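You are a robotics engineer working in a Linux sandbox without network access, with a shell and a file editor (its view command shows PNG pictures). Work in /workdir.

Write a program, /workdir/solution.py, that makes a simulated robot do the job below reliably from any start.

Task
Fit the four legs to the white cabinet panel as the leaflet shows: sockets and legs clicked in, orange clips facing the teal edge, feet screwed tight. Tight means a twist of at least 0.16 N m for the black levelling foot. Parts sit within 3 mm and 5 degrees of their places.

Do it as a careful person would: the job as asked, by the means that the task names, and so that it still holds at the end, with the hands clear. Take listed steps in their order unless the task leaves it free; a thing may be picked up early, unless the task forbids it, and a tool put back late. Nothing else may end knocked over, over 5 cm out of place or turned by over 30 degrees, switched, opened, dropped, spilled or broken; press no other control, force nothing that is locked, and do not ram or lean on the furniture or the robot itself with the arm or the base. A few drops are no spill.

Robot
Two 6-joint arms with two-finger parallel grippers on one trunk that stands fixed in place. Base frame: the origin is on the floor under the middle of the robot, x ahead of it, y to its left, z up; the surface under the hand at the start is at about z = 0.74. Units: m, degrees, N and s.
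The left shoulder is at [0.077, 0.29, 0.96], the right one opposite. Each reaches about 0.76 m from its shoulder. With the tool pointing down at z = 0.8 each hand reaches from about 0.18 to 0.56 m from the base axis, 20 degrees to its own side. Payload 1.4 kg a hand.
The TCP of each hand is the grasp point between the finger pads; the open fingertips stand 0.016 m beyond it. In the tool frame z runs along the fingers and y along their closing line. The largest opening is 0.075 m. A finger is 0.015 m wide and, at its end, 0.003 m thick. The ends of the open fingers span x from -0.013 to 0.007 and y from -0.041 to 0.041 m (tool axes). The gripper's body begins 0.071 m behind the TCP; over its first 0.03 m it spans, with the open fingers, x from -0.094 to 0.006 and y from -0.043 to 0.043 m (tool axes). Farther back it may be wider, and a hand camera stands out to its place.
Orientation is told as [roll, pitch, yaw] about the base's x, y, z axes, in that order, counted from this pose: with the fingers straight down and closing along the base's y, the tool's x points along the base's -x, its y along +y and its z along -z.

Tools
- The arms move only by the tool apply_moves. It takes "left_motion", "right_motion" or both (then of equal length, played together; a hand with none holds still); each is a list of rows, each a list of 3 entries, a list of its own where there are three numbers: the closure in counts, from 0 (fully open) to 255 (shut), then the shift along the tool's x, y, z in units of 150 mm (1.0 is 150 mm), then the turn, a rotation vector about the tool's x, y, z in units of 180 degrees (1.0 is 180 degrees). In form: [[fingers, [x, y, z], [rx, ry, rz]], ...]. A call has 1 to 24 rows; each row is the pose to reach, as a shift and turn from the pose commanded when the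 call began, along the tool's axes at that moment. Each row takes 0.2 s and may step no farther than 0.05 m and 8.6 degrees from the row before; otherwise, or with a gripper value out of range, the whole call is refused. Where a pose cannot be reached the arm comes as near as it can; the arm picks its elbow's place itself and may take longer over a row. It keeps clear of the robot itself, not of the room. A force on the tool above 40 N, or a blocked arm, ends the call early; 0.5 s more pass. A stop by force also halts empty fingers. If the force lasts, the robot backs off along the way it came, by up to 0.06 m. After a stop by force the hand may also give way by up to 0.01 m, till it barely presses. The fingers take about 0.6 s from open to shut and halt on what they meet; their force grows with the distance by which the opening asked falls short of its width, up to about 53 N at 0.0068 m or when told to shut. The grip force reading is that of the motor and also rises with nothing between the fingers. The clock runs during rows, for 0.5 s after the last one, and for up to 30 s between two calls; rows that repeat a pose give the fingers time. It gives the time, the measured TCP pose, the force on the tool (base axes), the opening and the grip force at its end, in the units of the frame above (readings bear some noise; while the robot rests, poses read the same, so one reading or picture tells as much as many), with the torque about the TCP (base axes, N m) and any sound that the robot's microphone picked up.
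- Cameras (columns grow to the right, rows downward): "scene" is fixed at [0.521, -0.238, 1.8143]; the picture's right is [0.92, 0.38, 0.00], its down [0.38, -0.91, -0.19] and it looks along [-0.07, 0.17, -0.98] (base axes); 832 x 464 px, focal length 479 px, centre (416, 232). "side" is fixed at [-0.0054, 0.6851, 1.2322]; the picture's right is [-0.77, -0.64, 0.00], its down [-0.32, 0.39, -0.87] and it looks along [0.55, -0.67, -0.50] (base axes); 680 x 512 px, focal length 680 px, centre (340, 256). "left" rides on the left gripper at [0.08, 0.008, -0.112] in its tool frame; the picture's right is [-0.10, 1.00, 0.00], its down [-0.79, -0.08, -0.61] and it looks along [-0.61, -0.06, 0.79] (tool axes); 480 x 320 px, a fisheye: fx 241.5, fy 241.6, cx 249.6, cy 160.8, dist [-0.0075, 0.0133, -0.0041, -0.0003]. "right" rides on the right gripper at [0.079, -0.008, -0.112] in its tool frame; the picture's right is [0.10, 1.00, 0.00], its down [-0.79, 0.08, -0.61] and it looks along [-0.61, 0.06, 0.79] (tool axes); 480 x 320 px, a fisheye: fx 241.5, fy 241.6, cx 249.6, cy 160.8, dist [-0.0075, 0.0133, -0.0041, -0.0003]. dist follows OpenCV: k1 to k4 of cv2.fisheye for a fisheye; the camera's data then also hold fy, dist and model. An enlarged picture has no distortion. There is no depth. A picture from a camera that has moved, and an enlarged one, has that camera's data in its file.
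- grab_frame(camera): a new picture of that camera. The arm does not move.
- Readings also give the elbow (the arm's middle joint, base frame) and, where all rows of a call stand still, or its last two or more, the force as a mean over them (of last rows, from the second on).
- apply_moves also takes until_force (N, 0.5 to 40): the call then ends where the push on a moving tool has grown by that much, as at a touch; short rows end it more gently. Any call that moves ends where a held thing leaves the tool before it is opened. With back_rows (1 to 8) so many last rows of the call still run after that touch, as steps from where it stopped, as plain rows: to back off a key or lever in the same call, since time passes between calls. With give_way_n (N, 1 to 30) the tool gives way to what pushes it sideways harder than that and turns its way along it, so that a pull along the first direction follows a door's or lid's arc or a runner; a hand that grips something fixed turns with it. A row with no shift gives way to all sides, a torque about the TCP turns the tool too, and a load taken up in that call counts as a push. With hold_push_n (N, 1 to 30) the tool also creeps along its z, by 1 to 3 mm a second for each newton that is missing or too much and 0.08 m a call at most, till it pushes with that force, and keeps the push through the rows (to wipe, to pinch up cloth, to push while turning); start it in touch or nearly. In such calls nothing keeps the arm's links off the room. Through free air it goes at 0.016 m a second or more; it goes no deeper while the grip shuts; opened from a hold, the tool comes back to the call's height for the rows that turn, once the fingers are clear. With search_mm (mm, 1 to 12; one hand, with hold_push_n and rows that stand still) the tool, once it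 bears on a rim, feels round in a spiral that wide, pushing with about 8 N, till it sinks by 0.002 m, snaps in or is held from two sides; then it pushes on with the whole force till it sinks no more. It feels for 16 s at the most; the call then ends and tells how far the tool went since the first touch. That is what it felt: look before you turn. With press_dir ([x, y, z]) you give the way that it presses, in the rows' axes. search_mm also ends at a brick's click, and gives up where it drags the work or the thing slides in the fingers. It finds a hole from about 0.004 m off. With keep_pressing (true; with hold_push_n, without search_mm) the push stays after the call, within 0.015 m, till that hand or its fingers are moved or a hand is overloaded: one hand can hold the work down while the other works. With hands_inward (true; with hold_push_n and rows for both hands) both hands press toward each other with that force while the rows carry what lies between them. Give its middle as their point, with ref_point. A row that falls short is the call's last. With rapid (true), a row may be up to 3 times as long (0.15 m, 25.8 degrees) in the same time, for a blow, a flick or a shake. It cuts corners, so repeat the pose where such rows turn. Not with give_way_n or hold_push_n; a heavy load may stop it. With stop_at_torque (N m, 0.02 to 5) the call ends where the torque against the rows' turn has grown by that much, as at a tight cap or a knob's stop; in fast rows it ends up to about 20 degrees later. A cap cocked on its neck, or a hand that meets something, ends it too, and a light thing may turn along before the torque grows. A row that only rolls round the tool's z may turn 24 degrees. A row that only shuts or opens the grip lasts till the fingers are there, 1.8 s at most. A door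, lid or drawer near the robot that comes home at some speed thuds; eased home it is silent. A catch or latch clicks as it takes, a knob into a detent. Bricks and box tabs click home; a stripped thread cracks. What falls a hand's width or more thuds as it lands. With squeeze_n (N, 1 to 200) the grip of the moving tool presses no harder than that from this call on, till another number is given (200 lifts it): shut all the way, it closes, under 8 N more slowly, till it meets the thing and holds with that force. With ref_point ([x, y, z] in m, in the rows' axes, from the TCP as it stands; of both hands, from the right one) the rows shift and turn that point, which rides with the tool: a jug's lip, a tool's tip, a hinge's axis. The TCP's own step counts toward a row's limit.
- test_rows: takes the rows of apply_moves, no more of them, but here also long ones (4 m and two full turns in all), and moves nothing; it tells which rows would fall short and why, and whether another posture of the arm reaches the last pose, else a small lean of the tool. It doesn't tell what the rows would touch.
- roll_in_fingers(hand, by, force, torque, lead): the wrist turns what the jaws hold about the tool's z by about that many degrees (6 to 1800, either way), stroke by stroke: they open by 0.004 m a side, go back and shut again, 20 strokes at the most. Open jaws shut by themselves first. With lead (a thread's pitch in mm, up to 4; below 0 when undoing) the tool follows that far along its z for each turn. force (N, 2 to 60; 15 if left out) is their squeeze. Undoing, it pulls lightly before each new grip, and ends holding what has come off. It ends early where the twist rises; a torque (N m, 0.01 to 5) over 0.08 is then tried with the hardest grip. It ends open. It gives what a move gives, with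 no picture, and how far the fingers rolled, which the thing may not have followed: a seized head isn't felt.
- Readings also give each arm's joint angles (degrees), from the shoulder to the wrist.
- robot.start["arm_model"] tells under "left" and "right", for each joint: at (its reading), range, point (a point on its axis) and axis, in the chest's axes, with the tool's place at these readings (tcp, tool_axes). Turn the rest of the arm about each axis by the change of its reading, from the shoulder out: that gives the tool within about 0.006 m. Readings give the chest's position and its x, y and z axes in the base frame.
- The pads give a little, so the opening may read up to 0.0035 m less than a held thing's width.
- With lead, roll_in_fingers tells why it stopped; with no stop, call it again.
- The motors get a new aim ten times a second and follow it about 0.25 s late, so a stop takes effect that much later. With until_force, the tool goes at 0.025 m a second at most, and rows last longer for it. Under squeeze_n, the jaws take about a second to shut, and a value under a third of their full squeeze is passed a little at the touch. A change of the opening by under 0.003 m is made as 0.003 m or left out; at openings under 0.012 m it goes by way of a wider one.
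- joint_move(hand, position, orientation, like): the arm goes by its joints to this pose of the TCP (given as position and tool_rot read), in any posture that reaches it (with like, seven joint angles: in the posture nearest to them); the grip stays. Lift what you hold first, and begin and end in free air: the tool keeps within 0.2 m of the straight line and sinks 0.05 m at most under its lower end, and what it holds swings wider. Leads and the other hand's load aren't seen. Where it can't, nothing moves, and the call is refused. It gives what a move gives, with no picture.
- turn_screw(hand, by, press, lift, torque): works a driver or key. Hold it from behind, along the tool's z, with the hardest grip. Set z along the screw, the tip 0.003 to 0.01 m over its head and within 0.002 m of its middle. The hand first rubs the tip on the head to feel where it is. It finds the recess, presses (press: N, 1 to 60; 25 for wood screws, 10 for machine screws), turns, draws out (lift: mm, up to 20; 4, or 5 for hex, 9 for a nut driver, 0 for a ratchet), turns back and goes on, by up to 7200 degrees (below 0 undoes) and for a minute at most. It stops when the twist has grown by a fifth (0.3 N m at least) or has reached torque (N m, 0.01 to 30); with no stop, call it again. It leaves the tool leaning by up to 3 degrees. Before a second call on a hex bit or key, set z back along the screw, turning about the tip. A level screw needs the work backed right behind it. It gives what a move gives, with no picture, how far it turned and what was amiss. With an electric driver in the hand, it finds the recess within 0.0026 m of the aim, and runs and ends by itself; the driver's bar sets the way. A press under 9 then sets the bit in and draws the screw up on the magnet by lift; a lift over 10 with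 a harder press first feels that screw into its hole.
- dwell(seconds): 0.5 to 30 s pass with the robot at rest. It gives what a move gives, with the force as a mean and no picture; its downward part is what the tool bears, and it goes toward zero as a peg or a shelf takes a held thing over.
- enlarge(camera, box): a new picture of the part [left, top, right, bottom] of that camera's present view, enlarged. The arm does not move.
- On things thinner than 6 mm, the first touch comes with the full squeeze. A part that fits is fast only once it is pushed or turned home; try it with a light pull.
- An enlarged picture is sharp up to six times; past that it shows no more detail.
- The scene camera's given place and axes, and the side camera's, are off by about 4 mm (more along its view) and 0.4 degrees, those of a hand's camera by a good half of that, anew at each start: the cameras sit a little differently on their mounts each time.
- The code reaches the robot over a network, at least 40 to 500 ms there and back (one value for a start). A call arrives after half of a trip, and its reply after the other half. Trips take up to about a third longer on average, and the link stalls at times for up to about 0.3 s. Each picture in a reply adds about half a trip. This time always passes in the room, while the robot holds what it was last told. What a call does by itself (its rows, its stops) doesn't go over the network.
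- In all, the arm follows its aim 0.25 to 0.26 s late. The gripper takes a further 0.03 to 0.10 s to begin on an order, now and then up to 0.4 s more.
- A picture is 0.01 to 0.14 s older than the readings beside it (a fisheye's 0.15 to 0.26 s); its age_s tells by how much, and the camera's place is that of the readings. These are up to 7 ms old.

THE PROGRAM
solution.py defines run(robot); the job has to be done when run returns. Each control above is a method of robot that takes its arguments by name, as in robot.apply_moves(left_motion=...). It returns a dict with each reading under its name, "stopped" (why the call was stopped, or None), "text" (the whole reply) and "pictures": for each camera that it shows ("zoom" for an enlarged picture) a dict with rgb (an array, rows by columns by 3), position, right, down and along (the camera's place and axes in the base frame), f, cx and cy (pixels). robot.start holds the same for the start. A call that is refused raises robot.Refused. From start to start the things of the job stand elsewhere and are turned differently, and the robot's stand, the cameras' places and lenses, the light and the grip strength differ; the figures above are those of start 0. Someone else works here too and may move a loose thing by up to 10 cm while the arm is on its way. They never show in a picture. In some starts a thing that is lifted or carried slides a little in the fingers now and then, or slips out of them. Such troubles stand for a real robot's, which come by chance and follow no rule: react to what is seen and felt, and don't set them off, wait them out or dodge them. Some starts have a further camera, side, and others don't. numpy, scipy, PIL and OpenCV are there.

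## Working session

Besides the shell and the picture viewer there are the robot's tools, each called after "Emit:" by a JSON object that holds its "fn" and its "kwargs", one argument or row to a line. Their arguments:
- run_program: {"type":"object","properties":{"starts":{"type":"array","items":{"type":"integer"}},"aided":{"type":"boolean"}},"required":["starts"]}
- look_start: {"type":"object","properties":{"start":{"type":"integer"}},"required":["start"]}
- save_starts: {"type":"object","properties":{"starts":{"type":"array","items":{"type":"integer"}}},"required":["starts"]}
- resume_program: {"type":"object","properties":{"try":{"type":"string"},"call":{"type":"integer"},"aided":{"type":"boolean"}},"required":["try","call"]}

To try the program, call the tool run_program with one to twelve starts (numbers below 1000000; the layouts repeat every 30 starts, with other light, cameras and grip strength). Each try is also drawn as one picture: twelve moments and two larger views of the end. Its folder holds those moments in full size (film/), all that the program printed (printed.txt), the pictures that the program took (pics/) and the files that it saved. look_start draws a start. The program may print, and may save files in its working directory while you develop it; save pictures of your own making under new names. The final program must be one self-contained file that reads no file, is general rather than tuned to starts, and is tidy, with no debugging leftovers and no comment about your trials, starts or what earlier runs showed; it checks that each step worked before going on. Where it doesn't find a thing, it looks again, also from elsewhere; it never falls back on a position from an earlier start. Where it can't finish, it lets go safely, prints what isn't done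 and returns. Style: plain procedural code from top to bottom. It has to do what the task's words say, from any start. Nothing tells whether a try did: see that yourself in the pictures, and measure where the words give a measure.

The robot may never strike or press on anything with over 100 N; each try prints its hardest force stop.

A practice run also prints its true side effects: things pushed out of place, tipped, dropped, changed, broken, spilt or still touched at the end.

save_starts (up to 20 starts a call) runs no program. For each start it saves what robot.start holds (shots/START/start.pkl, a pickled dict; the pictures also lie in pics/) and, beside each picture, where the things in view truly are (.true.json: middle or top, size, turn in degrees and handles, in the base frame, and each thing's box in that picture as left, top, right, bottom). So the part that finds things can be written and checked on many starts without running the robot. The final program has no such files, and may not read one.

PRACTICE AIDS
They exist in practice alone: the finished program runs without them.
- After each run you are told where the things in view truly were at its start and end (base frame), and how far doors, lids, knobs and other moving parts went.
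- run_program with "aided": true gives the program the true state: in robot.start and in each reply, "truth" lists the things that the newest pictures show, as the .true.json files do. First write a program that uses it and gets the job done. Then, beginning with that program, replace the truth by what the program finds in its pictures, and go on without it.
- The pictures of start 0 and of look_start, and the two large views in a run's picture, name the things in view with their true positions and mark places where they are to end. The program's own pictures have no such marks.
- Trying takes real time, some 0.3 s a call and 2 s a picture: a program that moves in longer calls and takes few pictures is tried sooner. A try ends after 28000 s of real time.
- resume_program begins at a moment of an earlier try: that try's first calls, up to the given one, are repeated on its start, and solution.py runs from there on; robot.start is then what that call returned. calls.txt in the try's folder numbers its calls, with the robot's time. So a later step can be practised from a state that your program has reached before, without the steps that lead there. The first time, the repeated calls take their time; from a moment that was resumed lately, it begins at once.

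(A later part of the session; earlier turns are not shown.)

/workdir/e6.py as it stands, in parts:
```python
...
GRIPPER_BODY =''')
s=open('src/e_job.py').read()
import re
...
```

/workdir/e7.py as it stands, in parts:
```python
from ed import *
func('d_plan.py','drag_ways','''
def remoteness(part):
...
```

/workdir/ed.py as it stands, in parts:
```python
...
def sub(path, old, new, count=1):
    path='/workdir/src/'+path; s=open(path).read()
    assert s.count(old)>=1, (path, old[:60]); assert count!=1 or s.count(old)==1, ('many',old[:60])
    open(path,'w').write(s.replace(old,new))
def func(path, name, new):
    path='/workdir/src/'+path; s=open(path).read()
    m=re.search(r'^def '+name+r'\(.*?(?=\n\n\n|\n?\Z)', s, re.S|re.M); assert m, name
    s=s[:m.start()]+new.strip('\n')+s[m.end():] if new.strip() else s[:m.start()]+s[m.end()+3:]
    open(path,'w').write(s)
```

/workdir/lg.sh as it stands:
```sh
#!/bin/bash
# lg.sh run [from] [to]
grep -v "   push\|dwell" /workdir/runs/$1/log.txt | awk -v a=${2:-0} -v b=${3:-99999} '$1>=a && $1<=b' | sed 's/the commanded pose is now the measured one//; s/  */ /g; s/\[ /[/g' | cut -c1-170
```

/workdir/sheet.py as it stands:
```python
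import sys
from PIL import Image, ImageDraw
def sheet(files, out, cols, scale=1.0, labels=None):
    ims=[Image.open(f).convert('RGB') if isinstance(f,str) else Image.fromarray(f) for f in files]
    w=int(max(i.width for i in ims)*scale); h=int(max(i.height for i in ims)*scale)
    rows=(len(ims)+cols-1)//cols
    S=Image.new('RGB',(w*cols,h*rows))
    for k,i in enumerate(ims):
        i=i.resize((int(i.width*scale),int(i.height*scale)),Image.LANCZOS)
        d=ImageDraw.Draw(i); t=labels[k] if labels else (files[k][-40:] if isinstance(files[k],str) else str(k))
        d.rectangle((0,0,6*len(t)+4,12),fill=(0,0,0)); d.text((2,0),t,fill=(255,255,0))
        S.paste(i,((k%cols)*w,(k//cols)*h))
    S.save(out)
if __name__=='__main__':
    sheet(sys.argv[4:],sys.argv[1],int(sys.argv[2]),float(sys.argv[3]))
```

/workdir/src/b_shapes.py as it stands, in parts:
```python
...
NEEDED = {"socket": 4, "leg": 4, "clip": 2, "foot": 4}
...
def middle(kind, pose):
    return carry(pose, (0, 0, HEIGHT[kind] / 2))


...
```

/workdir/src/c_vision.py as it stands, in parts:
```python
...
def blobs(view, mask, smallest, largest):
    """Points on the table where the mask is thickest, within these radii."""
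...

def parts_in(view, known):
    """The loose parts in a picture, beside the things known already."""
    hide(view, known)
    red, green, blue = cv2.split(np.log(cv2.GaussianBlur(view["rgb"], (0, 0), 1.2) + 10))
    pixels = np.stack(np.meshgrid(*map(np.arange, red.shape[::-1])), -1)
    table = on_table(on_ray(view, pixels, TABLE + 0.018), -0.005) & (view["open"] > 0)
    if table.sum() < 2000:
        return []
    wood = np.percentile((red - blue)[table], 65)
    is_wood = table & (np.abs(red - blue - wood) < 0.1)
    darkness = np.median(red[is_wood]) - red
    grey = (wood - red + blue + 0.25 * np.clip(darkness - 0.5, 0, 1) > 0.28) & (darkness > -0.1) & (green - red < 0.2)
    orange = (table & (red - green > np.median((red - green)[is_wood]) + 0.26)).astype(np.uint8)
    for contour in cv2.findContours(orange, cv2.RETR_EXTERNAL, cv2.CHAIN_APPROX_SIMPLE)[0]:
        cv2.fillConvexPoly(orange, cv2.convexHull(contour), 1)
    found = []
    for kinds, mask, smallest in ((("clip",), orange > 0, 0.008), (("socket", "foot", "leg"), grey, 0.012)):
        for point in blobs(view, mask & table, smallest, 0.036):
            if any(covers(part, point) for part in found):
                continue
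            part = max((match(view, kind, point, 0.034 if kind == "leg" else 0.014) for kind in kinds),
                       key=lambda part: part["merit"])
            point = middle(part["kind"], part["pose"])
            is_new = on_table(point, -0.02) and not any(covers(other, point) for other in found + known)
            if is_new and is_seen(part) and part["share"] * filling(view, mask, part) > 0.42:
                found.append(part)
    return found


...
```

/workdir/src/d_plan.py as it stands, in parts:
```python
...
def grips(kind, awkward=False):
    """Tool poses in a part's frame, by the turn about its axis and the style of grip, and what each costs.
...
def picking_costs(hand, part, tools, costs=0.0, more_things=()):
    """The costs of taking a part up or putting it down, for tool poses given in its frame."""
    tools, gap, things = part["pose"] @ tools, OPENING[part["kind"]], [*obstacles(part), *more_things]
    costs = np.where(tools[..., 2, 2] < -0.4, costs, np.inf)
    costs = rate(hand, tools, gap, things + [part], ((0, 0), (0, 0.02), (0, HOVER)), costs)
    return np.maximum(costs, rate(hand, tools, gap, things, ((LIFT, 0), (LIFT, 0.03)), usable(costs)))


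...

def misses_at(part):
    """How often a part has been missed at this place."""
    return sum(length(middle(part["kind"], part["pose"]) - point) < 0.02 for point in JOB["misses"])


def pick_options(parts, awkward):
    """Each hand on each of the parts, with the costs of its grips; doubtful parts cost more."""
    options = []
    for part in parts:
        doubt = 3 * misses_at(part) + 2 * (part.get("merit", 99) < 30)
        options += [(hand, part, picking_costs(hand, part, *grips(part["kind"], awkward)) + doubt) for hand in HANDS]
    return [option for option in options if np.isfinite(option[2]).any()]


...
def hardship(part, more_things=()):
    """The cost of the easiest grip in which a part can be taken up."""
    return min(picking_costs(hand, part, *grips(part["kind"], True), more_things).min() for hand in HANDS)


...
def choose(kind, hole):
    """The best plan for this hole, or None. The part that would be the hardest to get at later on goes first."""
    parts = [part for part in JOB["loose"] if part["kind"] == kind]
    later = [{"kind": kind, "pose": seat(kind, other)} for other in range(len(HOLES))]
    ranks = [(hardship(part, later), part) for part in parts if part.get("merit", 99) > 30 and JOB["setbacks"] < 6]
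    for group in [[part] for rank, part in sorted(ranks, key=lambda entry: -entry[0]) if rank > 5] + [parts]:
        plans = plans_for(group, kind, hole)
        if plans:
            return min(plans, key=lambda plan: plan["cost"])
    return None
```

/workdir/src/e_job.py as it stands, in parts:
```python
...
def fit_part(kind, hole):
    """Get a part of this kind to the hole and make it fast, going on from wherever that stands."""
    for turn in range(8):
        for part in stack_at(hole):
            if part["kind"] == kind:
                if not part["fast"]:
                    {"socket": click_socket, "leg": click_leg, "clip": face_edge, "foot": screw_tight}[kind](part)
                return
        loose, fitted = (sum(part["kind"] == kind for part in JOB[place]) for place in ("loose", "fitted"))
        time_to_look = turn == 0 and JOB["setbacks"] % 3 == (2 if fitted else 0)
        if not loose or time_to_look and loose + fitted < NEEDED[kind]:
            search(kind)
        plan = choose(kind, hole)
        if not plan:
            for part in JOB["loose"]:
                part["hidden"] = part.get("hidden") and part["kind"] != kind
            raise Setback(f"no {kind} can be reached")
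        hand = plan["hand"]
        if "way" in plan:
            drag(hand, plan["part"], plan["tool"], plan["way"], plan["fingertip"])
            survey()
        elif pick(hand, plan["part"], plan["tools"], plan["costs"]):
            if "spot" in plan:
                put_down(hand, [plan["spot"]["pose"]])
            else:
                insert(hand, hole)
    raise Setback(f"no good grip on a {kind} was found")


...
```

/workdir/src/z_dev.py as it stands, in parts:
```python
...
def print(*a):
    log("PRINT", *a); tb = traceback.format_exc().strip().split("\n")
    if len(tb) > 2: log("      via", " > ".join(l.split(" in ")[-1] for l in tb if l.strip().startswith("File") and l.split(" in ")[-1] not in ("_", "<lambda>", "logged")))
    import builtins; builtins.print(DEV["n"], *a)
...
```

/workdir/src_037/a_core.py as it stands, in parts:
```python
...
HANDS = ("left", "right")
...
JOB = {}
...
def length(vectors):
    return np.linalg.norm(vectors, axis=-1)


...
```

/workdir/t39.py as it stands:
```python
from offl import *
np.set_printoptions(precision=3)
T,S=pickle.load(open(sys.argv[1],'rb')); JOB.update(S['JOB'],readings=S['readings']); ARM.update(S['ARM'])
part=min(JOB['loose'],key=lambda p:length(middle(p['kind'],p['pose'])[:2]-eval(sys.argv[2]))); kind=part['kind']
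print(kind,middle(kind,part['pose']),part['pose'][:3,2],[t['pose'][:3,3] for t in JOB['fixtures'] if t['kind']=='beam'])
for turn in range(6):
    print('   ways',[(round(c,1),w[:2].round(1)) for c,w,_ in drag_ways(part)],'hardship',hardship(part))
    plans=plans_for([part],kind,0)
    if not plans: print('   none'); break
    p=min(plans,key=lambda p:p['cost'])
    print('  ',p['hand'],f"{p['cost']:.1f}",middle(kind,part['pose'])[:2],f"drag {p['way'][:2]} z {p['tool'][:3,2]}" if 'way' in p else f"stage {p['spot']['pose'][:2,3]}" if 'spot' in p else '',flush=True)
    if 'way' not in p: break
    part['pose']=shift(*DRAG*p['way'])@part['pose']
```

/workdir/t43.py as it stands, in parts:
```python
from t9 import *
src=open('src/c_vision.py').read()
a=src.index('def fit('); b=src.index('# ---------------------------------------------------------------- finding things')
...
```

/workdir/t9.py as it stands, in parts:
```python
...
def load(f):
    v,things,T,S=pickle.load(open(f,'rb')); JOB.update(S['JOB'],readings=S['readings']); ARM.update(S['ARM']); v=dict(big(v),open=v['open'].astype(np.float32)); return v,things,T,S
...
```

View /workdir/v/a.png

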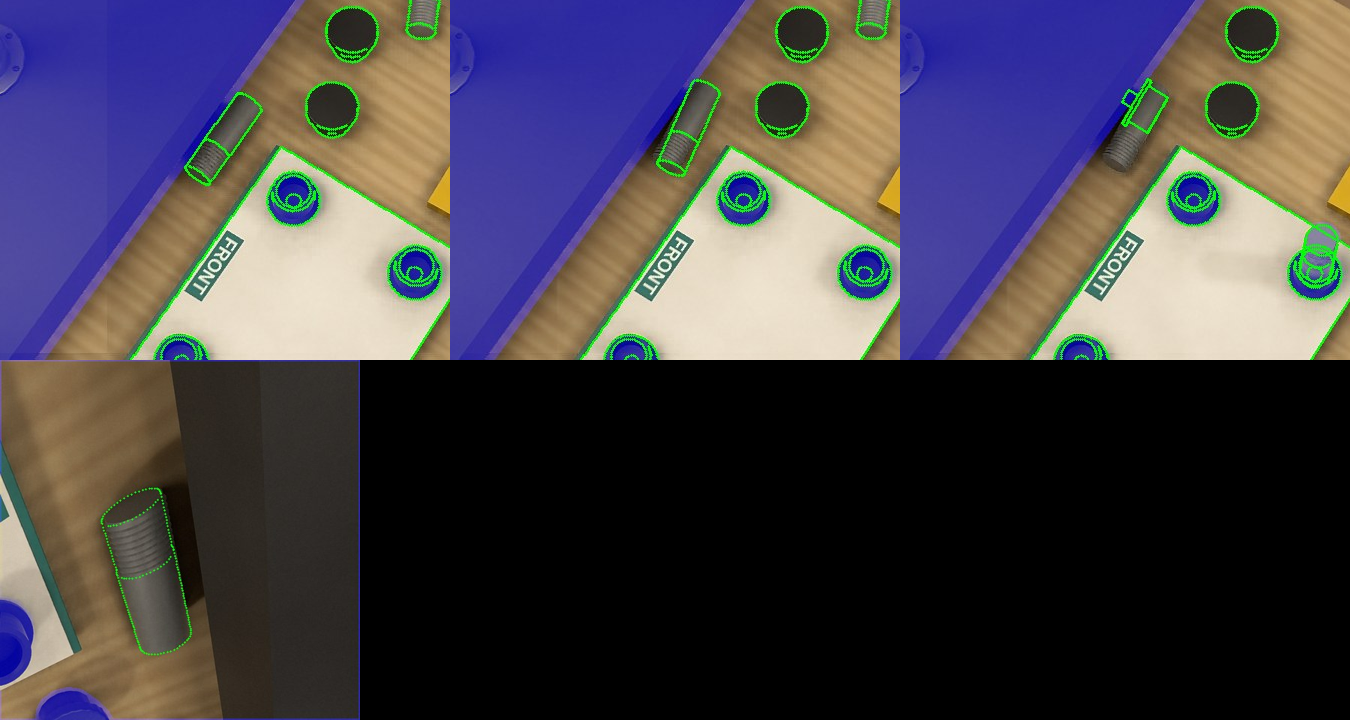

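```bash
cd /workdir && python t39.py runs/042_start157/s_0217.pkl '(0.18,0.1)'; python t40.py runs/042_start157/s_0217.pkl '(0.18,0.1)' | head -4; python - <<'E'
import pickle
for n in ('0196','0217','0259','0302','0375'):
    T,S=pickle.load(open(f'/workdir/runs/042_start157/s_{n}.pkl','rb'))
    print([(p['kind'],round(p['merit']),round(p['share'],2),int(p['outline'])) for p in S['JOB']['loose']])
E
```

```text
leg [0.189 0.118 0.756] [ 0.204 -0.979  0.011] [array([ 0.005,  0.002, -0.   ])]
   ways [(np.float64(4.2), array([0.2, 1. ])), (np.float64(5.8), array([ 0.2, -1. ])), (np.float64(6.8), array([1. , 0.2]))] hardship 6.731733141542838
   left 13.4 [0.189 0.118] stage [ 0.265 -0.055]
0 left 1074 z [-0.418 -0.361 -0.834] x [-0.323  0.917 -0.235] q [-42.  28. 128.  27.  34.  34.] {'table': 2.1, 'socket': 1.8, 'panel': 2.0, 'guard': 4.0} true-motor [ 7.697  8.734 -0.232]
0 left 1074 z [-0.372 -0.088 -0.924] x [-0.204  0.979 -0.011] q [-51.  33. 118.  38.  21.  30.] {'table': 5.7, 'panel': 2.8, 'guard': 0.5} true-motor [8.252 9.261 0.062]
0 left 1074 z [-0.32  -0.586 -0.744] x [-0.42   0.792 -0.443] q [-36.  22. 142.   8.  42.  32.] {'table': 1.2, 'beam': 5.3, 'socket': 5.3, 'panel': 2.9, 'guard': 0.3} true-motor [ 7.437  8.223 -0.808]
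0 left 1074 z [-0.372 -0.088 -0.924] x [-0.204  0.979 -0.011] q [-51.  33. 119.  38.  21.  30.] {'table': 2.5, 'panel': 0.3, 'guard': 0.1} true-motor [8.31  9.273 0.059]
[('clip', 88, np.float64(0.99), 176), ('clip', 110, np.float64(0.99), 191), ('foot', 46, np.float64(1.0), 91), ('foot', 60, np.float64(1.0), 108), ('foot', 60, np.float64(1.0), 105), ('foot', 41, np.float64(1.0), 78), ('leg', 42, np.float64(0.78), 166), ('leg', 35, np.float64(0.83), 103), ('leg', 37, np.float64(0.73), 146), ('leg', 75, np.float64(1.0), 157)]
[('clip', 88, np.float64(0.99), 176), ('clip', 110, np.float64(0.99), 191), ('foot', 46, np.float64(1.0), 91), ('foot', 58, np.float64(1.0), 106), ('foot', 60, np.float64(1.0), 105), ('foot', 40, np.float64(1.0), 77), ('leg', 47, np.float64(0.81), 166), ('leg', 25, np.float64(0.69), 143), ('leg', 36, np.float64(0.72), 146), ('leg', 75, np.float64(1.0), 157)]
[('clip', 89, np.float64(0.99), 177), ('clip', 110, np.float64(1.0), 190), ('foot', 46, np.float64(1.0), 91), ('foot', 59, np.float64(1.0), 106), ('foot', 60, np.float64(1.0), 105), ('foot', 40, np.float64(1.0), 77), ('leg', 47, np.float64(0.81), 166), ('leg', 25, np.float64(0.69), 143), ('leg', 37, np.float64(0.73), 146)]
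[('clip', 88, np.float64(0.99), 176), ('clip', 110, np.float64(0.99), 191), ('foot', 46, np.float64(1.0), 91), ('foot', 60, np.float64(1.0), 108), ('foot', 60, np.float64(1.0), 105), ('foot', 41, np.float64(1.0), 78), ('leg', 46, np.float64(0.8), 166), ('socket', 37, np.float64(0.68), 173)]
[('clip', 88, np.float64(0.99), 176), ('clip', 111, np.float64(1.0), 191), ('foot', 46, np.float64(1.0), 91), ('foot', 58, np.float64(1.0), 106), ('foot', 60, np.float64(1.0), 105), ('foot', 41, np.float64(1.0), 78), ('leg', 23, np.float64(0.66), 144)]
```

```bash
cd /workdir && python - <<'E'
from ed import *
sub('c_vision.py','''        for point in blobs(view, mask & table, smallest, 0.036):
''','''        kinds = [kind for kind in kinds if count_of(kind, "fitted") < NEEDED[kind]]
        for point in blobs(view, mask & table, smallest, 0.036) if kinds else ():
''')
sub('c_vision.py','''def parts_in(view, known):''','''def count_of(kind, place):
    return sum(part["kind"] == kind for part in JOB[place])


def parts_in(view, known):''')
sub('e_job.py','''        loose, fitted = (sum(part["kind"] == kind for part in JOB[place]) for place in ("loose", "fitted"))
''','''        loose, fitted = count_of(kind, "loose"), count_of(kind, "fitted")
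''')
sub('d_plan.py','''    ranks = [(hardship(part, later), part) for part in parts if part.get("merit", 99) > 30 and JOB["setbacks"] < 6]
''','''    ranks = [(hardship(part, later), part) for part in parts if doubt_of(part) < 5 and JOB["setbacks"] < 6]
''')
func('d_plan.py','misses_at','''
def doubt_of(part):
    """The cost of a part that showed badly, or that has been missed at this place before."""
    misses = sum(length(middle(part["kind"], part["pose"]) - point) < 0.02 for point in JOB["misses"])
    return 2.4 * misses + 2.7 * (part.get("merit", 99) < 30)
''')
func('d_plan.py','pick_options','''
def pick_options(parts, awkward):
    """Each hand on each of the parts, with the costs of its grips."""
    options = [(hand, part, picking_costs(hand, part, *grips(part["kind"], awkward)) + doubt_of(part))
               for part in parts for hand in HANDS]
    return [option for option in options if np.isfinite(option[2]).any()]
''')
E
grep -n misses_at src/*.py; ./mk.sh ''
```

```text
2185 solution.py
```

Emit:
{"fn": "run_program", "kwargs": {
  "starts": [187,160,133,135,136,138,139,140],
  "aided": true
}}

```text
start 187: the program ran to its end; ended at 887 s after 470 calls; force stops 0; side effects: none; picture: runs/043_start187/film.png
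truly, at the start (base frame, m): white cabinet panel middle [0.352, -0.03, 0.749], turned -90.0 degrees; orange plinth clip middle [0.453, 0.297, 0.748], turned 124.0 degrees; orange plinth clip middle [0.511, -0.32, 0.748], turned 141.0 degrees; black leg socket middle [0.431, 0.185, 0.764], turned -88.0 degrees; grey cabinet leg middle [0.178, 0.095, 0.756], turned -166.0 degrees; black levelling foot middle [0.258, 0.184, 0.757], turned -73.0 degrees; black leg socket middle [0.611, -0.301, 0.76], turned -156.0 degrees; grey cabinet leg middle [0.512, -0.211, 0.756], turned 4.0 degrees; black levelling foot middle [0.309, -0.365, 0.757], turned -91.0 degrees; black leg socket middle [0.581, 0.3, 0.76], turned 131.0 degrees; grey cabinet leg middle [0.268, 0.363, 0.756], turned -155.0 degrees; black levelling foot middle [0.228, 0.272, 0.757], turned -94.0 degrees; black leg socket middle [0.276, -0.285, 0.76], turned -34.0 degrees; grey cabinet leg middle [0.195, -0.357, 0.756], turned 166.0 degrees; black levelling foot middle [0.185, -0.25, 0.757], turned -132.0 degrees; socket rack middle [0.375, -0.238, 0.748], turned -93.0 degrees
truly, at the end (base frame, m): white cabinet panel middle [0.349, -0.03, 0.749], turned -90.0 degrees; orange plinth clip middle [0.453, 0.297, 0.748], turned 124.0 degrees; orange plinth clip middle [0.511, -0.32, 0.748], turned 141.0 degrees; black leg socket middle [0.427, 0.076, 0.766], turned -123.0 degrees; grey cabinet leg middle [0.167, 0.18, 0.756], turned 22.0 degrees; black levelling foot middle [0.258, 0.184, 0.757], turned -73.0 degrees; black leg socket middle [0.278, -0.135, 0.767], turned -81.0 degrees; grey cabinet leg middle [0.428, -0.134, 0.813], turned -129.0 degrees; black levelling foot middle [0.309, -0.365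, 0.757], turned -91.0 degrees; black leg socket middle [0.277, 0.075, 0.766], turned 25.0 degrees; grey cabinet leg middle [0.427, 0.076, 0.813], turned 125.0 degrees; black levelling foot middle [0.228, 0.272, 0.757], turned -94.0 degrees; black leg socket middle [0.428, -0.134, 0.766], turned -22.0 degrees; grey cabinet leg middle [0.277, 0.075, 0.813], turned 63.0 degrees; black levelling foot middle [0.185, -0.25, 0.757], turned -132.0 degrees; shelf pin box middle [0.224, -0.668, 0.903], turned -86.0 degrees
407 Setback: no leg can be reached.
414 Setback: no leg can be reached.
421 Setback: no leg can be reached.
428 Setback: no leg can be reached.
435 Setback: no leg can be reached.
442 Setback: no leg can be reached.
449 Setback: no leg can be reached.
456 Setback: no leg can be reached.
463 Setback: no leg can be reached.
470 Not done: the leg at hole 3, the clip at hole 2, the clip at hole 3, the foot at hole 0, the foot at hole 1, the foot at hole 2, the foot at hole 3

start 160: the program ran to its end; ended at 3164 s after 1450 calls; force stops 0; side effects: none; picture: runs/043_start160/film.png
truly, at the start (base frame, m): white cabinet panel middle [0.395, -0.039, 0.749], turned -89.0 degrees; orange plinth clip middle [0.532, 0.298, 0.748], turned 8.0 degrees; orange plinth clip middle [0.531, -0.272, 0.748], turned -136.0 degrees; black leg socket middle [0.39, 0.187, 0.764], turned -90.0 degrees; grey cabinet leg middle [0.269, 0.167, 0.756], turned 94.0 degrees; black levelling foot middle [0.454, 0.287, 0.757], turned 173.0 degrees; black leg socket middle [0.345, -0.242, 0.764], turned -94.0 degrees; grey cabinet leg middle [0.395, -0.32, 0.756], turned -81.0 degrees; black levelling foot middle [0.186, -0.18, 0.757], turned 26.0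 degrees; black leg socket middle [0.558, 0.216, 0.76], turned 83.0 degrees; grey cabinet leg middle [0.343, 0.348, 0.756], turned -121.0 degrees; black levelling foot middle [0.289, 0.244, 0.757], turned -4.0 degrees; black leg socket middle [0.435, -0.247, 0.764], turned -94.0 degrees; grey cabinet leg middle [0.694, -0.266, 0.756], turned 58.0 degrees; black levelling foot middle [0.245, -0.281, 0.757], turned -102.0 degrees; socket rack middle [0.435, 0.187, 0.748], turned -90.0 degrees
truly, at the end (base frame, m): white cabinet panel middle [0.39, -0.041, 0.749], turned -90.0 degrees; orange plinth clip middle [0.309, 0.063, 0.794], turned -90.0 degrees; orange plinth clip middle [0.309, -0.147, 0.794], turned -89.0 degrees; black leg socket middle [0.468, 0.064, 0.766], turned 91.0 degrees; grey cabinet leg middle [0.468, 0.064, 0.813], turned 109.0 degrees; black levelling foot middle [0.468, 0.064, 0.859], turned 138.0 degrees; black leg socket middle [0.319, -0.147, 0.766], turned -51.0 degrees; grey cabinet leg middle [0.469, -0.146, 0.813], turned -90.0 degrees; black levelling foot middle [0.446, -0.203, 0.77], turned -39.0 degrees; black leg socket middle [0.318, 0.063, 0.766], turned 109.0 degrees; grey cabinet leg middle [0.318, 0.063, 0.813], turned 65.0 degrees; black levelling foot middle [0.318, 0.063, 0.859], turned -64.0 degrees; black leg socket middle [0.469, -0.146, 0.766], turned -93.0 degrees; grey cabinet leg middle [0.319, -0.147, 0.813], turned 28.0 degrees; black levelling foot middle [0.469, -0.146, 0.859], turned 74.0 degrees; shelf pin box middle [0.274, -0.668, 0.903], turned -86.0 degrees
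314 Setback: the leg is not where it was.
579 Setback: the leg does not go in.
1090 Setback: the foot does not stand in its place.
1101 Setback: the foot does not stand in its place.
1172 Setback: no foot can be reached.
1238 Setback: no foot can be reached.
1266 Setback: the foot is not where it was.
1334 Setback: no foot can be reached.
1392 Setback: no foot can be reached.
1416 Setback: the foot is not where it was.
1442 Setback: the foot is not where it was.
1450 Not done: the foot at hole 3

start 133: the program ran to its end; ended at 2272 s after 1039 calls; force stops 0; side effects: none; picture: runs/043_start133/film.png
truly, at the start (base frame, m): white cabinet panel middle [0.535, -0.139, 0.749], turned -95.0 degrees; orange plinth clip middle [0.709, 0.235, 0.748], turned 122.0 degrees; orange plinth clip middle [0.361, -0.449, 0.748], turned -60.0 degrees; black leg socket middle [0.561, 0.208, 0.76], turned 56.0 degrees; grey cabinet leg middle [0.313, 0.137, 0.756], turned -112.0 degrees; black levelling foot middle [0.295, 0.011, 0.757], turned -55.0 degrees; black leg socket middle [0.332, -0.199, 0.76], turned 51.0 degrees; grey cabinet leg middle [0.496, -0.446, 0.756], turned -21.0 degrees; black levelling foot middle [0.401, -0.348, 0.757], turned -102.0 degrees; black leg socket middle [0.668, 0.142, 0.76], turned 66.0 degrees; grey cabinet leg middle [0.408, 0.109, 0.756], turned 145.0 degrees; black levelling foot middle [0.372, 0.228, 0.757], turned 14.0 degrees; black leg socket middle [0.58, -0.347, 0.764], turned -90.0 degrees; grey cabinet leg middle [0.712, -0.46, 0.756], turned -133.0 degrees; black levelling foot middle [0.319, -0.31, 0.757], turned -80.0 degrees; socket rack middle [0.535, 0.087, 0.748], turned -90.0 degrees
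truly, at the end (base frame, m): white cabinet panel middle [0.523, -0.139, 0.749], turned -96.0 degrees; orange plinth clip middle [0.431, -0.234, 0.794], turned -97.0 degrees; orange plinth clip middle [0.455, -0.025, 0.794], turned -97.0 degrees; black leg socket middle [0.463, -0.027, 0.766], turned 129.0 degrees; grey cabinet leg middle [0.463, -0.027, 0.813], turned -82.0 degrees; black levelling foot middle [0.612, -0.044, 0.859], turned -136.0 degrees; black leg socket middle [0.588, -0.252, 0.766], turned -34.0 degrees; grey cabinet leg middle [0.588, -0.252, 0.813], turned 125.0 degrees; black levelling foot middle [0.588, -0.252, 0.859], turned -130.0 degrees; black leg socket middle [0.439, -0.235, 0.766], turned 54.0 degrees; grey cabinet leg middle [0.612, -0.044, 0.813], turned 118.0 degrees; black levelling foot middle [0.439, -0.235, 0.859], turned -62.0 degrees; black leg socket middle [0.612, -0.044, 0.766], turned 62.0 degrees; grey cabinet leg middle [0.439, -0.235, 0.813], turned -86.0 degrees; black levelling foot middle [0.463, -0.027, 0.859], turned 164.0 degrees; bar handle middle [0.451, -0.617, 0.894], turned -91.0 degrees
331 Setback: the socket does not stand in its place.
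1039 All done.

start 135: the program ran to its end; ended at 1943 s after 1024 calls; force stops 0; side effects: none; picture: runs/043_start135/film.png
truly, at the start (base frame, m): white cabinet panel middle [0.452, -0.03, 0.749], turned -90.0 degrees; orange plinth clip middle [0.467, 0.332, 0.748], turned 79.0 degrees; orange plinth clip middle [0.587, -0.327, 0.748], turned -135.0 degrees; black leg socket middle [0.464, 0.249, 0.76], turned 75.0 degrees; grey cabinet leg middle [0.262, 0.089, 0.756], turned -60.0 degrees; black levelling foot middle [0.283, 0.192, 0.757], turned 143.0 degrees; black leg socket middle [0.438, -0.228, 0.764], turned -91.0 degrees; grey cabinet leg middle [0.503, -0.328, 0.756], turned -177.0 degrees; black levelling foot middle [0.273, -0.082, 0.757], turned -96.0 degrees; black leg socket middle [0.681, 0.278, 0.76], turned 27.0 degrees; grey cabinet leg middle [0.577, 0.217, 0.756], turned -8.0 degrees; black levelling foot middle [0.326, 0.286, 0.757], turned -3.0 degrees; black leg socket middle [0.396, -0.365, 0.76], turned -57.0 degrees; grey cabinet leg middle [0.364, -0.255, 0.756], turned 1.0 degrees; black levelling foot middle [0.293, -0.24, 0.757], turned -115.0 degrees; socket rack middle [0.425, 0.181, 0.748], turned -85.0 degrees
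truly, at the end (base frame, m): white cabinet panel middle [0.456, -0.031, 0.749], turned -91.0 degrees; orange plinth clip middle [0.373, -0.133, 0.794], turned -92.0 degrees; orange plinth clip middle [0.377, 0.076, 0.794], turned -92.0 degrees; black leg socket middle [0.537, 0.072, 0.766], turned 35.0 degrees; grey cabinet leg middle [0.382, -0.134, 0.813], turned -65.0 degrees; black levelling foot middle [0.537, 0.072, 0.859], turned -90.0 degrees; black leg socket middle [0.531, -0.138, 0.766], turned 76.0 degrees; grey cabinet leg middle [0.387, 0.076, 0.813], turned -169.0 degrees; black levelling foot middle [0.387, 0.076, 0.859], turned 148.0 degrees; black leg socket middle [0.381, -0.134, 0.766], turned 19.0 degrees; grey cabinet leg middle [0.531, -0.138, 0.813], turned 159.0 degrees; black levelling foot middle [0.382, -0.134, 0.859], turned 15.0 degrees; black leg socket middle [0.387, 0.076, 0.766], turned 76.0 degrees; grey cabinet leg middle [0.537, 0.072, 0.813], turned -136.0 degrees; black levelling foot middle [0.531, -0.138, 0.859], turned -32.0 degrees; shelf pin box middle [0.324, -0.668, 0.903], turned -86.0 degrees
1024 All done.

start 136: the program ran to its end; ended at 2174 s after 1105 calls; force stops 0; side effects: none; picture: runs/043_start136/film.png
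truly, at the start (base frame, m): white cabinet panel middle [0.517, 0.071, 0.749], turned -93.0 degrees; orange plinth clip middle [0.728, 0.347, 0.748], turned 55.0 degrees; orange plinth clip middle [0.7, -0.196, 0.748], turned -103.0 degrees; black leg socket middle [0.425, 0.291, 0.76], turned -99.0 degrees; grey cabinet leg middle [0.338, 0.227, 0.756], turned -168.0 degrees; black levelling foot middle [0.322, 0.342, 0.757], turned -127.0 degrees; black leg socket middle [0.49, -0.147, 0.764], turned -90.0 degrees; grey cabinet leg middle [0.488, -0.3, 0.756], turned -90.0 degrees; black levelling foot middle [0.337, -0.143, 0.757], turned 120.0 degrees; black leg socket middle [0.56, 0.401, 0.76], turned -11.0 degrees; grey cabinet leg middle [0.458, 0.465, 0.756], turned 107.0 degrees; black levelling foot middle [0.424, 0.372, 0.757], turned -15.0 degrees; black leg socket middle [0.657, -0.275, 0.76], turned 3.0 degrees; grey cabinet leg middle [0.468, -0.24, 0.756], turned -92.0 degrees; black levelling foot middle [0.359, -0.237, 0.757], turned -133.0 degrees; shelf pin box middle [0.374, -0.568, 0.903], turned -86.0 degrees
truly, at the end (base frame, m): white cabinet panel middle [0.513, 0.069, 0.749], turned -94.0 degrees; orange plinth clip middle [0.44, 0.18, 0.794], turned -95.0 degrees; orange plinth clip middle [0.424, -0.03, 0.794], turned -94.0 degrees; black leg socket middle [0.598, 0.168, 0.766], turned -42.0 degrees; grey cabinet leg middle [0.582, -0.042, 0.813], turned 116.0 degrees; black levelling foot middle [0.449, 0.179, 0.859], turned 43.0 degrees; black leg socket middle [0.582, -0.042, 0.766], turned -144.0 degrees; grey cabinet leg middle [0.449, 0.179, 0.813], turned 169.0 degrees; black levelling foot middle [0.582, -0.042,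 0.859], turned 110.0 degrees; black leg socket middle [0.433, -0.03, 0.766], turned -61.0 degrees; grey cabinet leg middle [0.598, 0.168, 0.813], turned -117.0 degrees; black levelling foot middle [0.598, 0.168, 0.859], turned -69.0 degrees; black leg socket middle [0.449, 0.179, 0.766], turned 36.0 degrees; grey cabinet leg middle [0.433, -0.03, 0.813], turned -179.0 degrees; black levelling foot middle [0.433, -0.03, 0.859], turned -17.0 degrees; shelf pin box middle [0.374, -0.568, 0.903], turned -86.0 degrees
194 Setback: the left arm stopped: stopped in row 5 (left hand): the held thing left the tool; the commanded pose is now the measured one.
1105 All done.

start 138: the program ran to its end; ended at 2520 s after 1293 calls; force stops 0; side effects: none; picture: runs/043_start138/film.png
truly, at the start (base frame, m): white cabinet panel middle [0.502, 0.07, 0.749], turned -90.0 degrees; orange plinth clip middle [0.736, 0.304, 0.748], turned -101.0 degrees; orange plinth clip middle [0.567, -0.26, 0.748], turned -160.0 degrees; black leg socket middle [0.327, 0.121, 0.76], turned -68.0 degrees; grey cabinet leg middle [0.537, 0.377, 0.756], turned 25.0 degrees; black levelling foot middle [0.404, 0.29, 0.757], turned -105.0 degrees; black leg socket middle [0.488, -0.242, 0.76], turned -5.0 degrees; grey cabinet leg middle [0.34, -0.021, 0.756], turned 149.0 degrees; black levelling foot middle [0.373, -0.138, 0.757], turned -69.0 degrees; black leg socket middle [0.58, 0.287, 0.764], turned -90.0 degrees; grey cabinet leg middle [0.655, 0.287, 0.756], turned -33.0 degrees; black levelling foot middle [0.336, 0.395, 0.757], turned 152.0 degrees; black leg socket middle [0.672, -0.246, 0.76], turned 54.0 degrees; grey cabinet leg middle [0.309,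 -0.265, 0.756], turned -46.0 degrees; black levelling foot middle [0.398, -0.23, 0.757], turned -88.0 degrees; shelf pin box middle [0.374, -0.568, 0.903], turned -86.0 degrees
truly, at the end (base frame, m): white cabinet panel middle [0.499, 0.072, 0.749], turned -90.0 degrees; orange plinth clip middle [0.418, 0.178, 0.794], turned -90.0 degrees; orange plinth clip middle [0.417, -0.033, 0.794], turned -89.0 degrees; black leg socket middle [0.426, -0.032, 0.766], turned -64.0 degrees; grey cabinet leg middle [0.426, -0.032, 0.813], turned -149.0 degrees; black levelling foot middle [0.577, 0.177, 0.859], turned -123.0 degrees; black leg socket middle [0.576, -0.033, 0.766], turned 45.0 degrees; grey cabinet leg middle [0.576, -0.033, 0.813], turned 105.0 degrees; black levelling foot middle [0.576, -0.033, 0.859], turned -45.0 degrees; black leg socket middle [0.577, 0.177, 0.766], turned -45.0 degrees; grey cabinet leg middle [0.427, 0.178, 0.813], turned -111.0 degrees; black levelling foot middle [0.427, 0.178, 0.859], turned 53.0 degrees; black leg socket middle [0.427, 0.178, 0.766], turned 145.0 degrees; grey cabinet leg middle [0.577, 0.177, 0.813], turned -70.0 degrees; black levelling foot middle [0.426, -0.032, 0.859], turned -152.0 degrees; shelf pin box middle [0.374, -0.568, 0.903], turned -86.0 degrees
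356 Setback: the leg does not stand in its place.
367 Setback: the leg does not stand in its place.
1293 All done.

start 139: the program ran to its end; ended at 2149 s after 970 calls; force stops 0; side effects: none; picture: runs/043_start139/film.png
truly, at the start (base frame, m): white cabinet panel middle [0.392, -0.043, 0.749], turned -93.0 degrees; orange plinth clip middle [0.388, 0.301, 0.748], turned 1.0 degrees; orange plinth clip middle [0.488, -0.38, 0.748], turned -110.0 degrees; black leg socket middle [0.278, 0.317, 0.76], turned -91.0 degrees; grey cabinet leg middle [0.184, 0.263, 0.756], turned 143.0 degrees; black levelling foot middle [0.274, 0.195, 0.757], turned -35.0 degrees; black leg socket middle [0.66, -0.267, 0.76], turned 157.0 degrees; grey cabinet leg middle [0.565, -0.116, 0.756], turned 180.0 degrees; black levelling foot middle [0.241, -0.307, 0.757], turned -87.0 degrees; black leg socket middle [0.468, 0.173, 0.764], turned -87.0 degrees; grey cabinet leg middle [0.559, 0.215, 0.756], turned 76.0 degrees; black levelling foot middle [0.524, 0.331, 0.757], turned 130.0 degrees; black leg socket middle [0.448, -0.26, 0.764], turned -87.0 degrees; grey cabinet leg middle [0.21, -0.132, 0.756], turned 174.0 degrees; black levelling foot middle [0.36, -0.364, 0.757], turned -172.0 degrees; socket rack middle [0.423, 0.171, 0.748], turned -87.0 degrees
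truly, at the end (base frame, m): white cabinet panel middle [0.387, -0.038, 0.749], turned -94.0 degrees; orange plinth clip middle [0.313, 0.072, 0.794], turned -94.0 degrees; orange plinth clip middle [0.299, -0.137, 0.794], turned -95.0 degrees; black leg socket middle [0.323, 0.072, 0.766], turned 74.0 degrees; grey cabinet leg middle [0.307, -0.138, 0.813], turned 129.0 degrees; black levelling foot middle [0.472, 0.061, 0.859], turned 76.0 degrees; black leg socket middle [0.307, -0.138, 0.766], turned -120.0 degrees; grey cabinet leg middle [0.457, -0.149, 0.813], turned 139.0 degrees; black levelling foot middle [0.307, -0.138, 0.859], turned -90.0 degrees; black leg socket middle [0.472, 0.061, 0.766], turned -85.0 degrees; grey cabinet leg middle [0.323, 0.072, 0.813], turned 76.0 degrees; black levelling foot middle [0.323, 0.072, 0.859], turned -3.0 degrees; black leg socket middle [0.457, -0.149, 0.766], turned 141.0 degrees; grey cabinet leg middle [0.472, 0.061, 0.813], turned 71.0 degrees; black levelling foot middle [0.457, -0.149, 0.859], turned -55.0 degrees; shelf pin box middle [0.274, -0.668, 0.903], turned -86.0 degrees
970 All done.

start 140: the program ran to its end; ended at 1897 s after 1034 calls; force stops 0; side effects: none; picture: runs/043_start140/film.png
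truly, at the start (base frame, m): white cabinet panel middle [0.462, 0.03, 0.749], turned -91.0 degrees; orange plinth clip middle [0.67, 0.338, 0.748], turned -129.0 degrees; orange plinth clip middle [0.575, -0.325, 0.748], turned 45.0 degrees; black leg socket middle [0.274, 0.253, 0.76], turned 154.0 degrees; grey cabinet leg middle [0.48, 0.382, 0.756], turned -170.0 degrees; black levelling foot middle [0.282, -0.085, 0.757], turned 56.0 degrees; black leg socket middle [0.689, -0.245, 0.76], turned 6.0 degrees; grey cabinet leg middle [0.295, -0.206, 0.756], turned -69.0 degrees; black levelling foot middle [0.417, -0.316, 0.757], turned 6.0 degrees; black leg socket middle [0.575, 0.351, 0.76], turned 85.0 degrees; grey cabinet leg middle [0.406, 0.345, 0.756], turned -168.0 degrees; black levelling foot middle [0.29, 0.356, 0.757], turned 69.0 degrees; black leg socket middle [0.602, -0.197, 0.76], turned -176.0 degrees; grey cabinet leg middle [0.491, -0.288, 0.79], turned -85.0 degrees; black levelling foot middle [0.316, -0.309, 0.757], turned -133.0 degrees; bar handle middle [0.401, -0.467, 0.894], turned -91.0 degrees
truly, at the end (base frame, m): white cabinet panel middle [0.46, 0.03, 0.749], turned -95.0 degrees; orange plinth clip middle [0.371, -0.068, 0.794], turned -94.0 degrees; orange plinth clip middle [0.388, 0.14, 0.794], turned -94.0 degrees; black leg socket middle [0.53, -0.081, 0.766], turned 19.0 degrees; grey cabinet leg middle [0.546, 0.128, 0.813], turned -151.0 degrees; black levelling foot middle [0.53, -0.081, 0.859], turned -7.0 degrees; black leg socket middle [0.38, -0.069, 0.766], turned -19.0 degrees; grey cabinet leg middle [0.397, 0.14, 0.813], turned -118.0 degrees; black levelling foot middle [0.38, -0.069, 0.859], turned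 -59.0 degrees; black leg socket middle [0.546, 0.128, 0.766], turned 56.0 degrees; grey cabinet leg middle [0.38, -0.069, 0.813], turned 151.0 degrees; black levelling foot middle [0.546, 0.128, 0.859], turned 167.0 degrees; black leg socket middle [0.397, 0.14, 0.766], turned 162.0 degrees; grey cabinet leg middle [0.53, -0.081, 0.813], turned -84.0 degrees; black levelling foot middle [0.397, 0.14, 0.859], turned -32.0 degrees; shelf pin box middle [0.324, -0.618, 0.903], turned -86.0 degrees
1034 All done.
```

```bash
cd /workdir; ./lg.sh 043_start187 180 410 | grep -v "in_hand\|at_hole\|enters\|sinks\|snap\|pressed\|shut"; echo; ./lg.sh 043_start160 1020 1450 | grep -v "stroke\|stopped in row"
```

```text
193 survey ccffffllll panel [356.9 -30.1] 179.7 off [2.9 0.9 0. ]
193 STEP ('leg', 0) t 354
193 plan right 19.4 [180.6 97.1 755.8] tilt 90 drag [4.3 9. ] tool tilt 1
197 look_at share 0.81 found 151 moved [-3.3 0.9 -2.7] 1deg err[-3.6 2.1 -2.9] tilt 91/90
217 survey ccffffllll panel [356.9 -30.1] 179.7 off [2.9 0.9 0. ]
217 plan right 16.4 [181.3 132.2 755.6] tilt 92 drag [3. 9.5] tool tilt 0
220 look_at share 0.92 found 82 moved [-1.6 0.5 -1.7] 7deg err[-1.1 0.8 -2.1] tilt 85/90
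242 survey ccffffllll panel [356.9 -30.1] 179.7 off [2.9 0.9 0. ]
242 plan right 22.5 [181.4 154.1 755.6] tilt 90 drag [2.8 9.6] tool tilt 0
244 look_at share 0.87 found 157 moved [-5.5 -0.3 -0.5] 6deg err[-2.1 0.9 -0.9] tilt 89/90
264 survey ccffffllll panel [356.9 -30.1] 179.7 off [2.9 0.9 0. ]
264 plan left 1.3 [271.8 364.3 755.4] tilt 87 
267 look_at share 0.92 found 151 moved [-2.4 0.7 0.9] 2deg err[-1.6 1.1 0.3] tilt 89/90
304 survey ccfffflll panel [355.6 -29. ] -179.7 off [2.6 0.9 0. ]
304 STEP ('leg', 1) t 555
304 plan right 1.4 [515.2 -210.4 755.1] tilt 90 
308 look_at share 0.87 found 145 moved [-0.3 -1.2 -0.3] 0deg err[0.3 -1.5 -1.3] tilt 90/90
348 survey ccffffll panel [355.6 -29.1] -179.7 off [3.6 0.9 0. ]
348 STEP ('leg', 2) t 636
348 plan right 7.9 [196.8 -356.3 755.6] tilt 91 stage [415.4 -55.4]
351 look_at share 0.72 found 157 moved [-0.2 -2.6 -0.6] 1deg err[-2. -2.7 -1.1] tilt 90/90
363 plan left 0.8 [380. -20. 774.] tilt 90 
370 look_at share 0.87 found 127 moved [-3.3 -4.1 1.8] 1deg err[-1.9 -0. 1.8] tilt 89/90
407 survey ccffffl panel [355.6 -29.1] -179.7 off [3.6 0.9 0. ]
407 STEP ('leg', 3) t 738
407 PRINT Setback: no leg can be reached.
407 via persist > fit_part

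1053 turned 1084
1060 survey f panel [397.4 -41.8] -179.8 off [4.4 -0.8 0. ]
1060 STEP ('foot', 3) t 2410
1060 plan right 2.3 [189.9 -179.8 756.6] tilt 3 
1064 look_at share 0.84 found 104 moved [-1.2 -1. -0.8] 2deg err[-1.7 0.1 -1.2] tilt 5/0
1072 shut 0.055 tilt 10
1075 in_hand share 0.42 found 60 moved [2.3 0.2 -2.8] [0. 0.2 0. ] err[-2.6 -0.4 2.3] tilt 5/0
1078 in_hand share 0.92 found 60 moved [-1.3 -1.5 1.3] [0.4 -2. 0.1] err[-1.7 2.2 -3.8] tilt 2/5
1079 at_hole share 1.00 found 42 moved [0.2 0.1 0. ] [-0. 0. 0.1] | leg 0.80 20 top [-0.6 0.5 0. ] tilt 1.2
1084 enters True [-3.1 2.3 -8.4] tilt 17
1085 sinks True [-3. 2.5 -1. ]
1090 at_hole share 1.00 found 47 moved [0.5 -0.2 0.1] [-0.1 -0. -0.1] | foot 0.27 106 top [-0.7 1.7 -3. ] tilt 0.4
1090 turned 0
1090 PRINT Setback: the foot does not stand in its place.
1090 via persist > fit_part > screw_tight > look_at_hole > see_fitted
1098 survey panel [397.3 -41.9] -179.9 off [4.3 -0.9 0. ]
1098 STEP ('foot', 3) t 2464
1101 at_hole share 1.00 found 40 moved [0. 0.8 0.1] [-0. -0. 0.1] | foot 0.20 105 top [-0.9 0.3 -4.7] tilt 2.7
1101 turned 0
1101 PRINT Setback: the foot does not stand in its place.
1101 via persist > fit_part > screw_tight > look_at_hole > see_fitted
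1109 survey panel [397.3 -41.9] -179.9 off [4.3 -0.9 0. ]
1109 STEP ('foot', 3) t 2477
1112 search []
1117 search []
1119 search []
1124 search []
1126 search [('foot', [450.0, -197.0, 755.0], np.float64(0.63))]
1128 search [('foot', [449.0, -219.0, 765.0], np.float64(0.56))]
1134 search []
1136 search []
1142 search []
1147 search []
1152 search []
1157 search [('foot', [478.0, 108.0, 783.0], np.float64(0.74))]
1161 search []
1163 search [('foot', [449.0, -202.0, 759.0], np.float64(0.63))]
1168 search []
1172 search []
1172 PRINT Setback: no foot can be reached.
1172 via persist > fit_part
1179 survey panel [397.3 -41.9] -179.9 off [4.3 -0.9 0. ]
1179 STEP ('foot', 3) t 2567
1181 search [('foot', [453.0, -205.0, 765.0], np.float64(0.59))]
1186 search []
1189 search []
1193 search []
1197 search []
1201 search []
1203 search []
1206 search []
1208 search []
1212 search []
1214 search []
1219 search []
1224 search [('foot', [332.0, 107.0, 783.0], np.float64(0.63)), ('foot', [466.0, 107.0, 783.0], np.float64(0.59))]
1228 search []
1230 search []
1234 search []
1238 search []
1238 PRINT Setback: no foot can be reached.
1238 via persist > fit_part
1245 survey panel [397.3 -41.9] -179.9 off [4.3 -0.9 0. ]
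1245 STEP ('foot', 3) t 2647
1247 search []
1249 search []
1253 search []
1256 search []
1261 search [('foot', [451.0, -202.0, 757.0], np.float64(0.6))]
1263 search [('foot', [449.0, -198.0, 755.0], np.float64(0.88))]
1263 plan right 3.1 [449.3 -198.2 755.2] tilt 5 
1266 look_at share 0.51 found 97 moved [-0. -2.6 10.2] 77deg err[-1. 3. -4.6] tilt 72/137
1266 PRINT Setback: the foot is not where it was.
1266 via persist > fit_part > pick > approach > look_at
1274 survey panel [397.3 -41.9] -179.9 off [4.3 -0.9 0. ]
1274 STEP ('foot', 3) t 2683
1278 search []
1283 search []
1287 search []
1292 search []
1297 search []
1301 search []
1305 search []
1307 search []
1309 search []
1311 search []
1317 search []
1319 search []
1323 search []
1325 search [('foot', [447.0, -207.0, 766.0], np.float64(0.57))]
1329 search [('foot', [334.0, 106.0, 783.0], np.float64(0.56))]
1334 search []
1334 PRINT Setback: no foot can be reached.
1334 via persist > fit_part
1342 survey panel [397.3 -41.9] -179.9 off [4.3 -0.9 0. ]
1342 STEP ('foot', 3) t 2765
1344 search []
1346 search []
1350 search []
1352 search [('foot', [449.0, -201.0, 756.0], np.float64(0.67))]
1354 search []
1359 search []
1363 search []
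1365 search []
1367 search []
1369 search []
1373 search []
1375 search []
1379 search []
1381 search [('foot', [452.0, -199.0, 765.0], np.float64(0.68))]
1386 search [('foot', [474.0, 105.0, 783.0], np.float64(0.68))]
1392 search []
1392 PRINT Setback: no foot can be reached.
1392 via persist > fit_part
1400 survey panel [397.3 -41.9] -179.9 off [4.3 -0.9 0. ]
1400 STEP ('foot', 3) t 2843
1402 search []
1406 search []
1408 search []
1413 search [('foot', [450.0, -198.0, 755.0], np.float64(0.86))]
1413 plan right 5.6 [449.6 -198.4 755.1] tilt 2 
1416 look_at share 0.50 found 97 moved [-13.1 -21.3 14.6] 76deg err[-13.8 -15.8 -0.3] tilt 74/137
1416 PRINT Setback: the foot is not where it was.
1416 via persist > fit_part > pick > approach > look_at
1424 survey panel [397.3 -41.9] -179.9 off [4.3 -0.9 0. ]
1424 STEP ('foot', 3) t 2877
1427 search []
1431 search []
1433 search []
1437 search []
1439 search [('foot', [449.0, -203.0, 757.0], np.float64(0.79))]
1439 plan right 8.7 [449.2 -202.6 757. ] tilt 5 
1442 look_at share 0.25 found 96 moved [4. -3.5 -0.2] 2deg err[2.9 -2.2 -13.2] tilt 6/137
1442 PRINT Setback: the foot is not where it was.
1442 via persist > fit_part > pick > approach > look_at
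1450 survey panel [397.3 -41.9] -179.9 off [4.3 -0.9 0. ]
1450 STEP () t 2916
1450 PRINT Not done: the foot at hole 3
1450 END t 2916
```

```bash
cd /workdir && R=runs/043_start160; python sheet.py v/a.png 4 0.6 $R/z_1064_at.jpg $R/z_1075_hand.jpg $R/z_1078_hand.jpg $R/z_1079_hole.jpg $R/z_1090_hole.jpg $R/z_1101_hole.jpg $R/z_1266_at.jpg $R/z_1442_at.jpg; sed -n 1078,1092p $R/calls.txt; grep -h "^108[0-9]" $R/log.txt
```

```text
1078 2276.0 s enlarge
1079 2277.2 s enlarge
1080 2279.3 s apply_moves
1081 2281.2 s apply_moves
1082 2283.0 s apply_moves
1083 2284.9 s apply_moves
1084 2286.6 s apply_moves
1085 2288.4 s apply_moves
1086 2289.7 s apply_moves
1087 2291.5 s apply_moves
1088 2293.8 s apply_moves
1089 2296.3 s apply_moves
1090 2296.7 s enlarge
1091 2302.6 s apply_moves
1092 2305.1 s apply_moves
1083    push 5 [-0.6  0.2 -1.6]
1084   enters True [-3.1  2.3 -8.4] tilt 17
1085   sinks True [-3.   2.5 -1. ]
```

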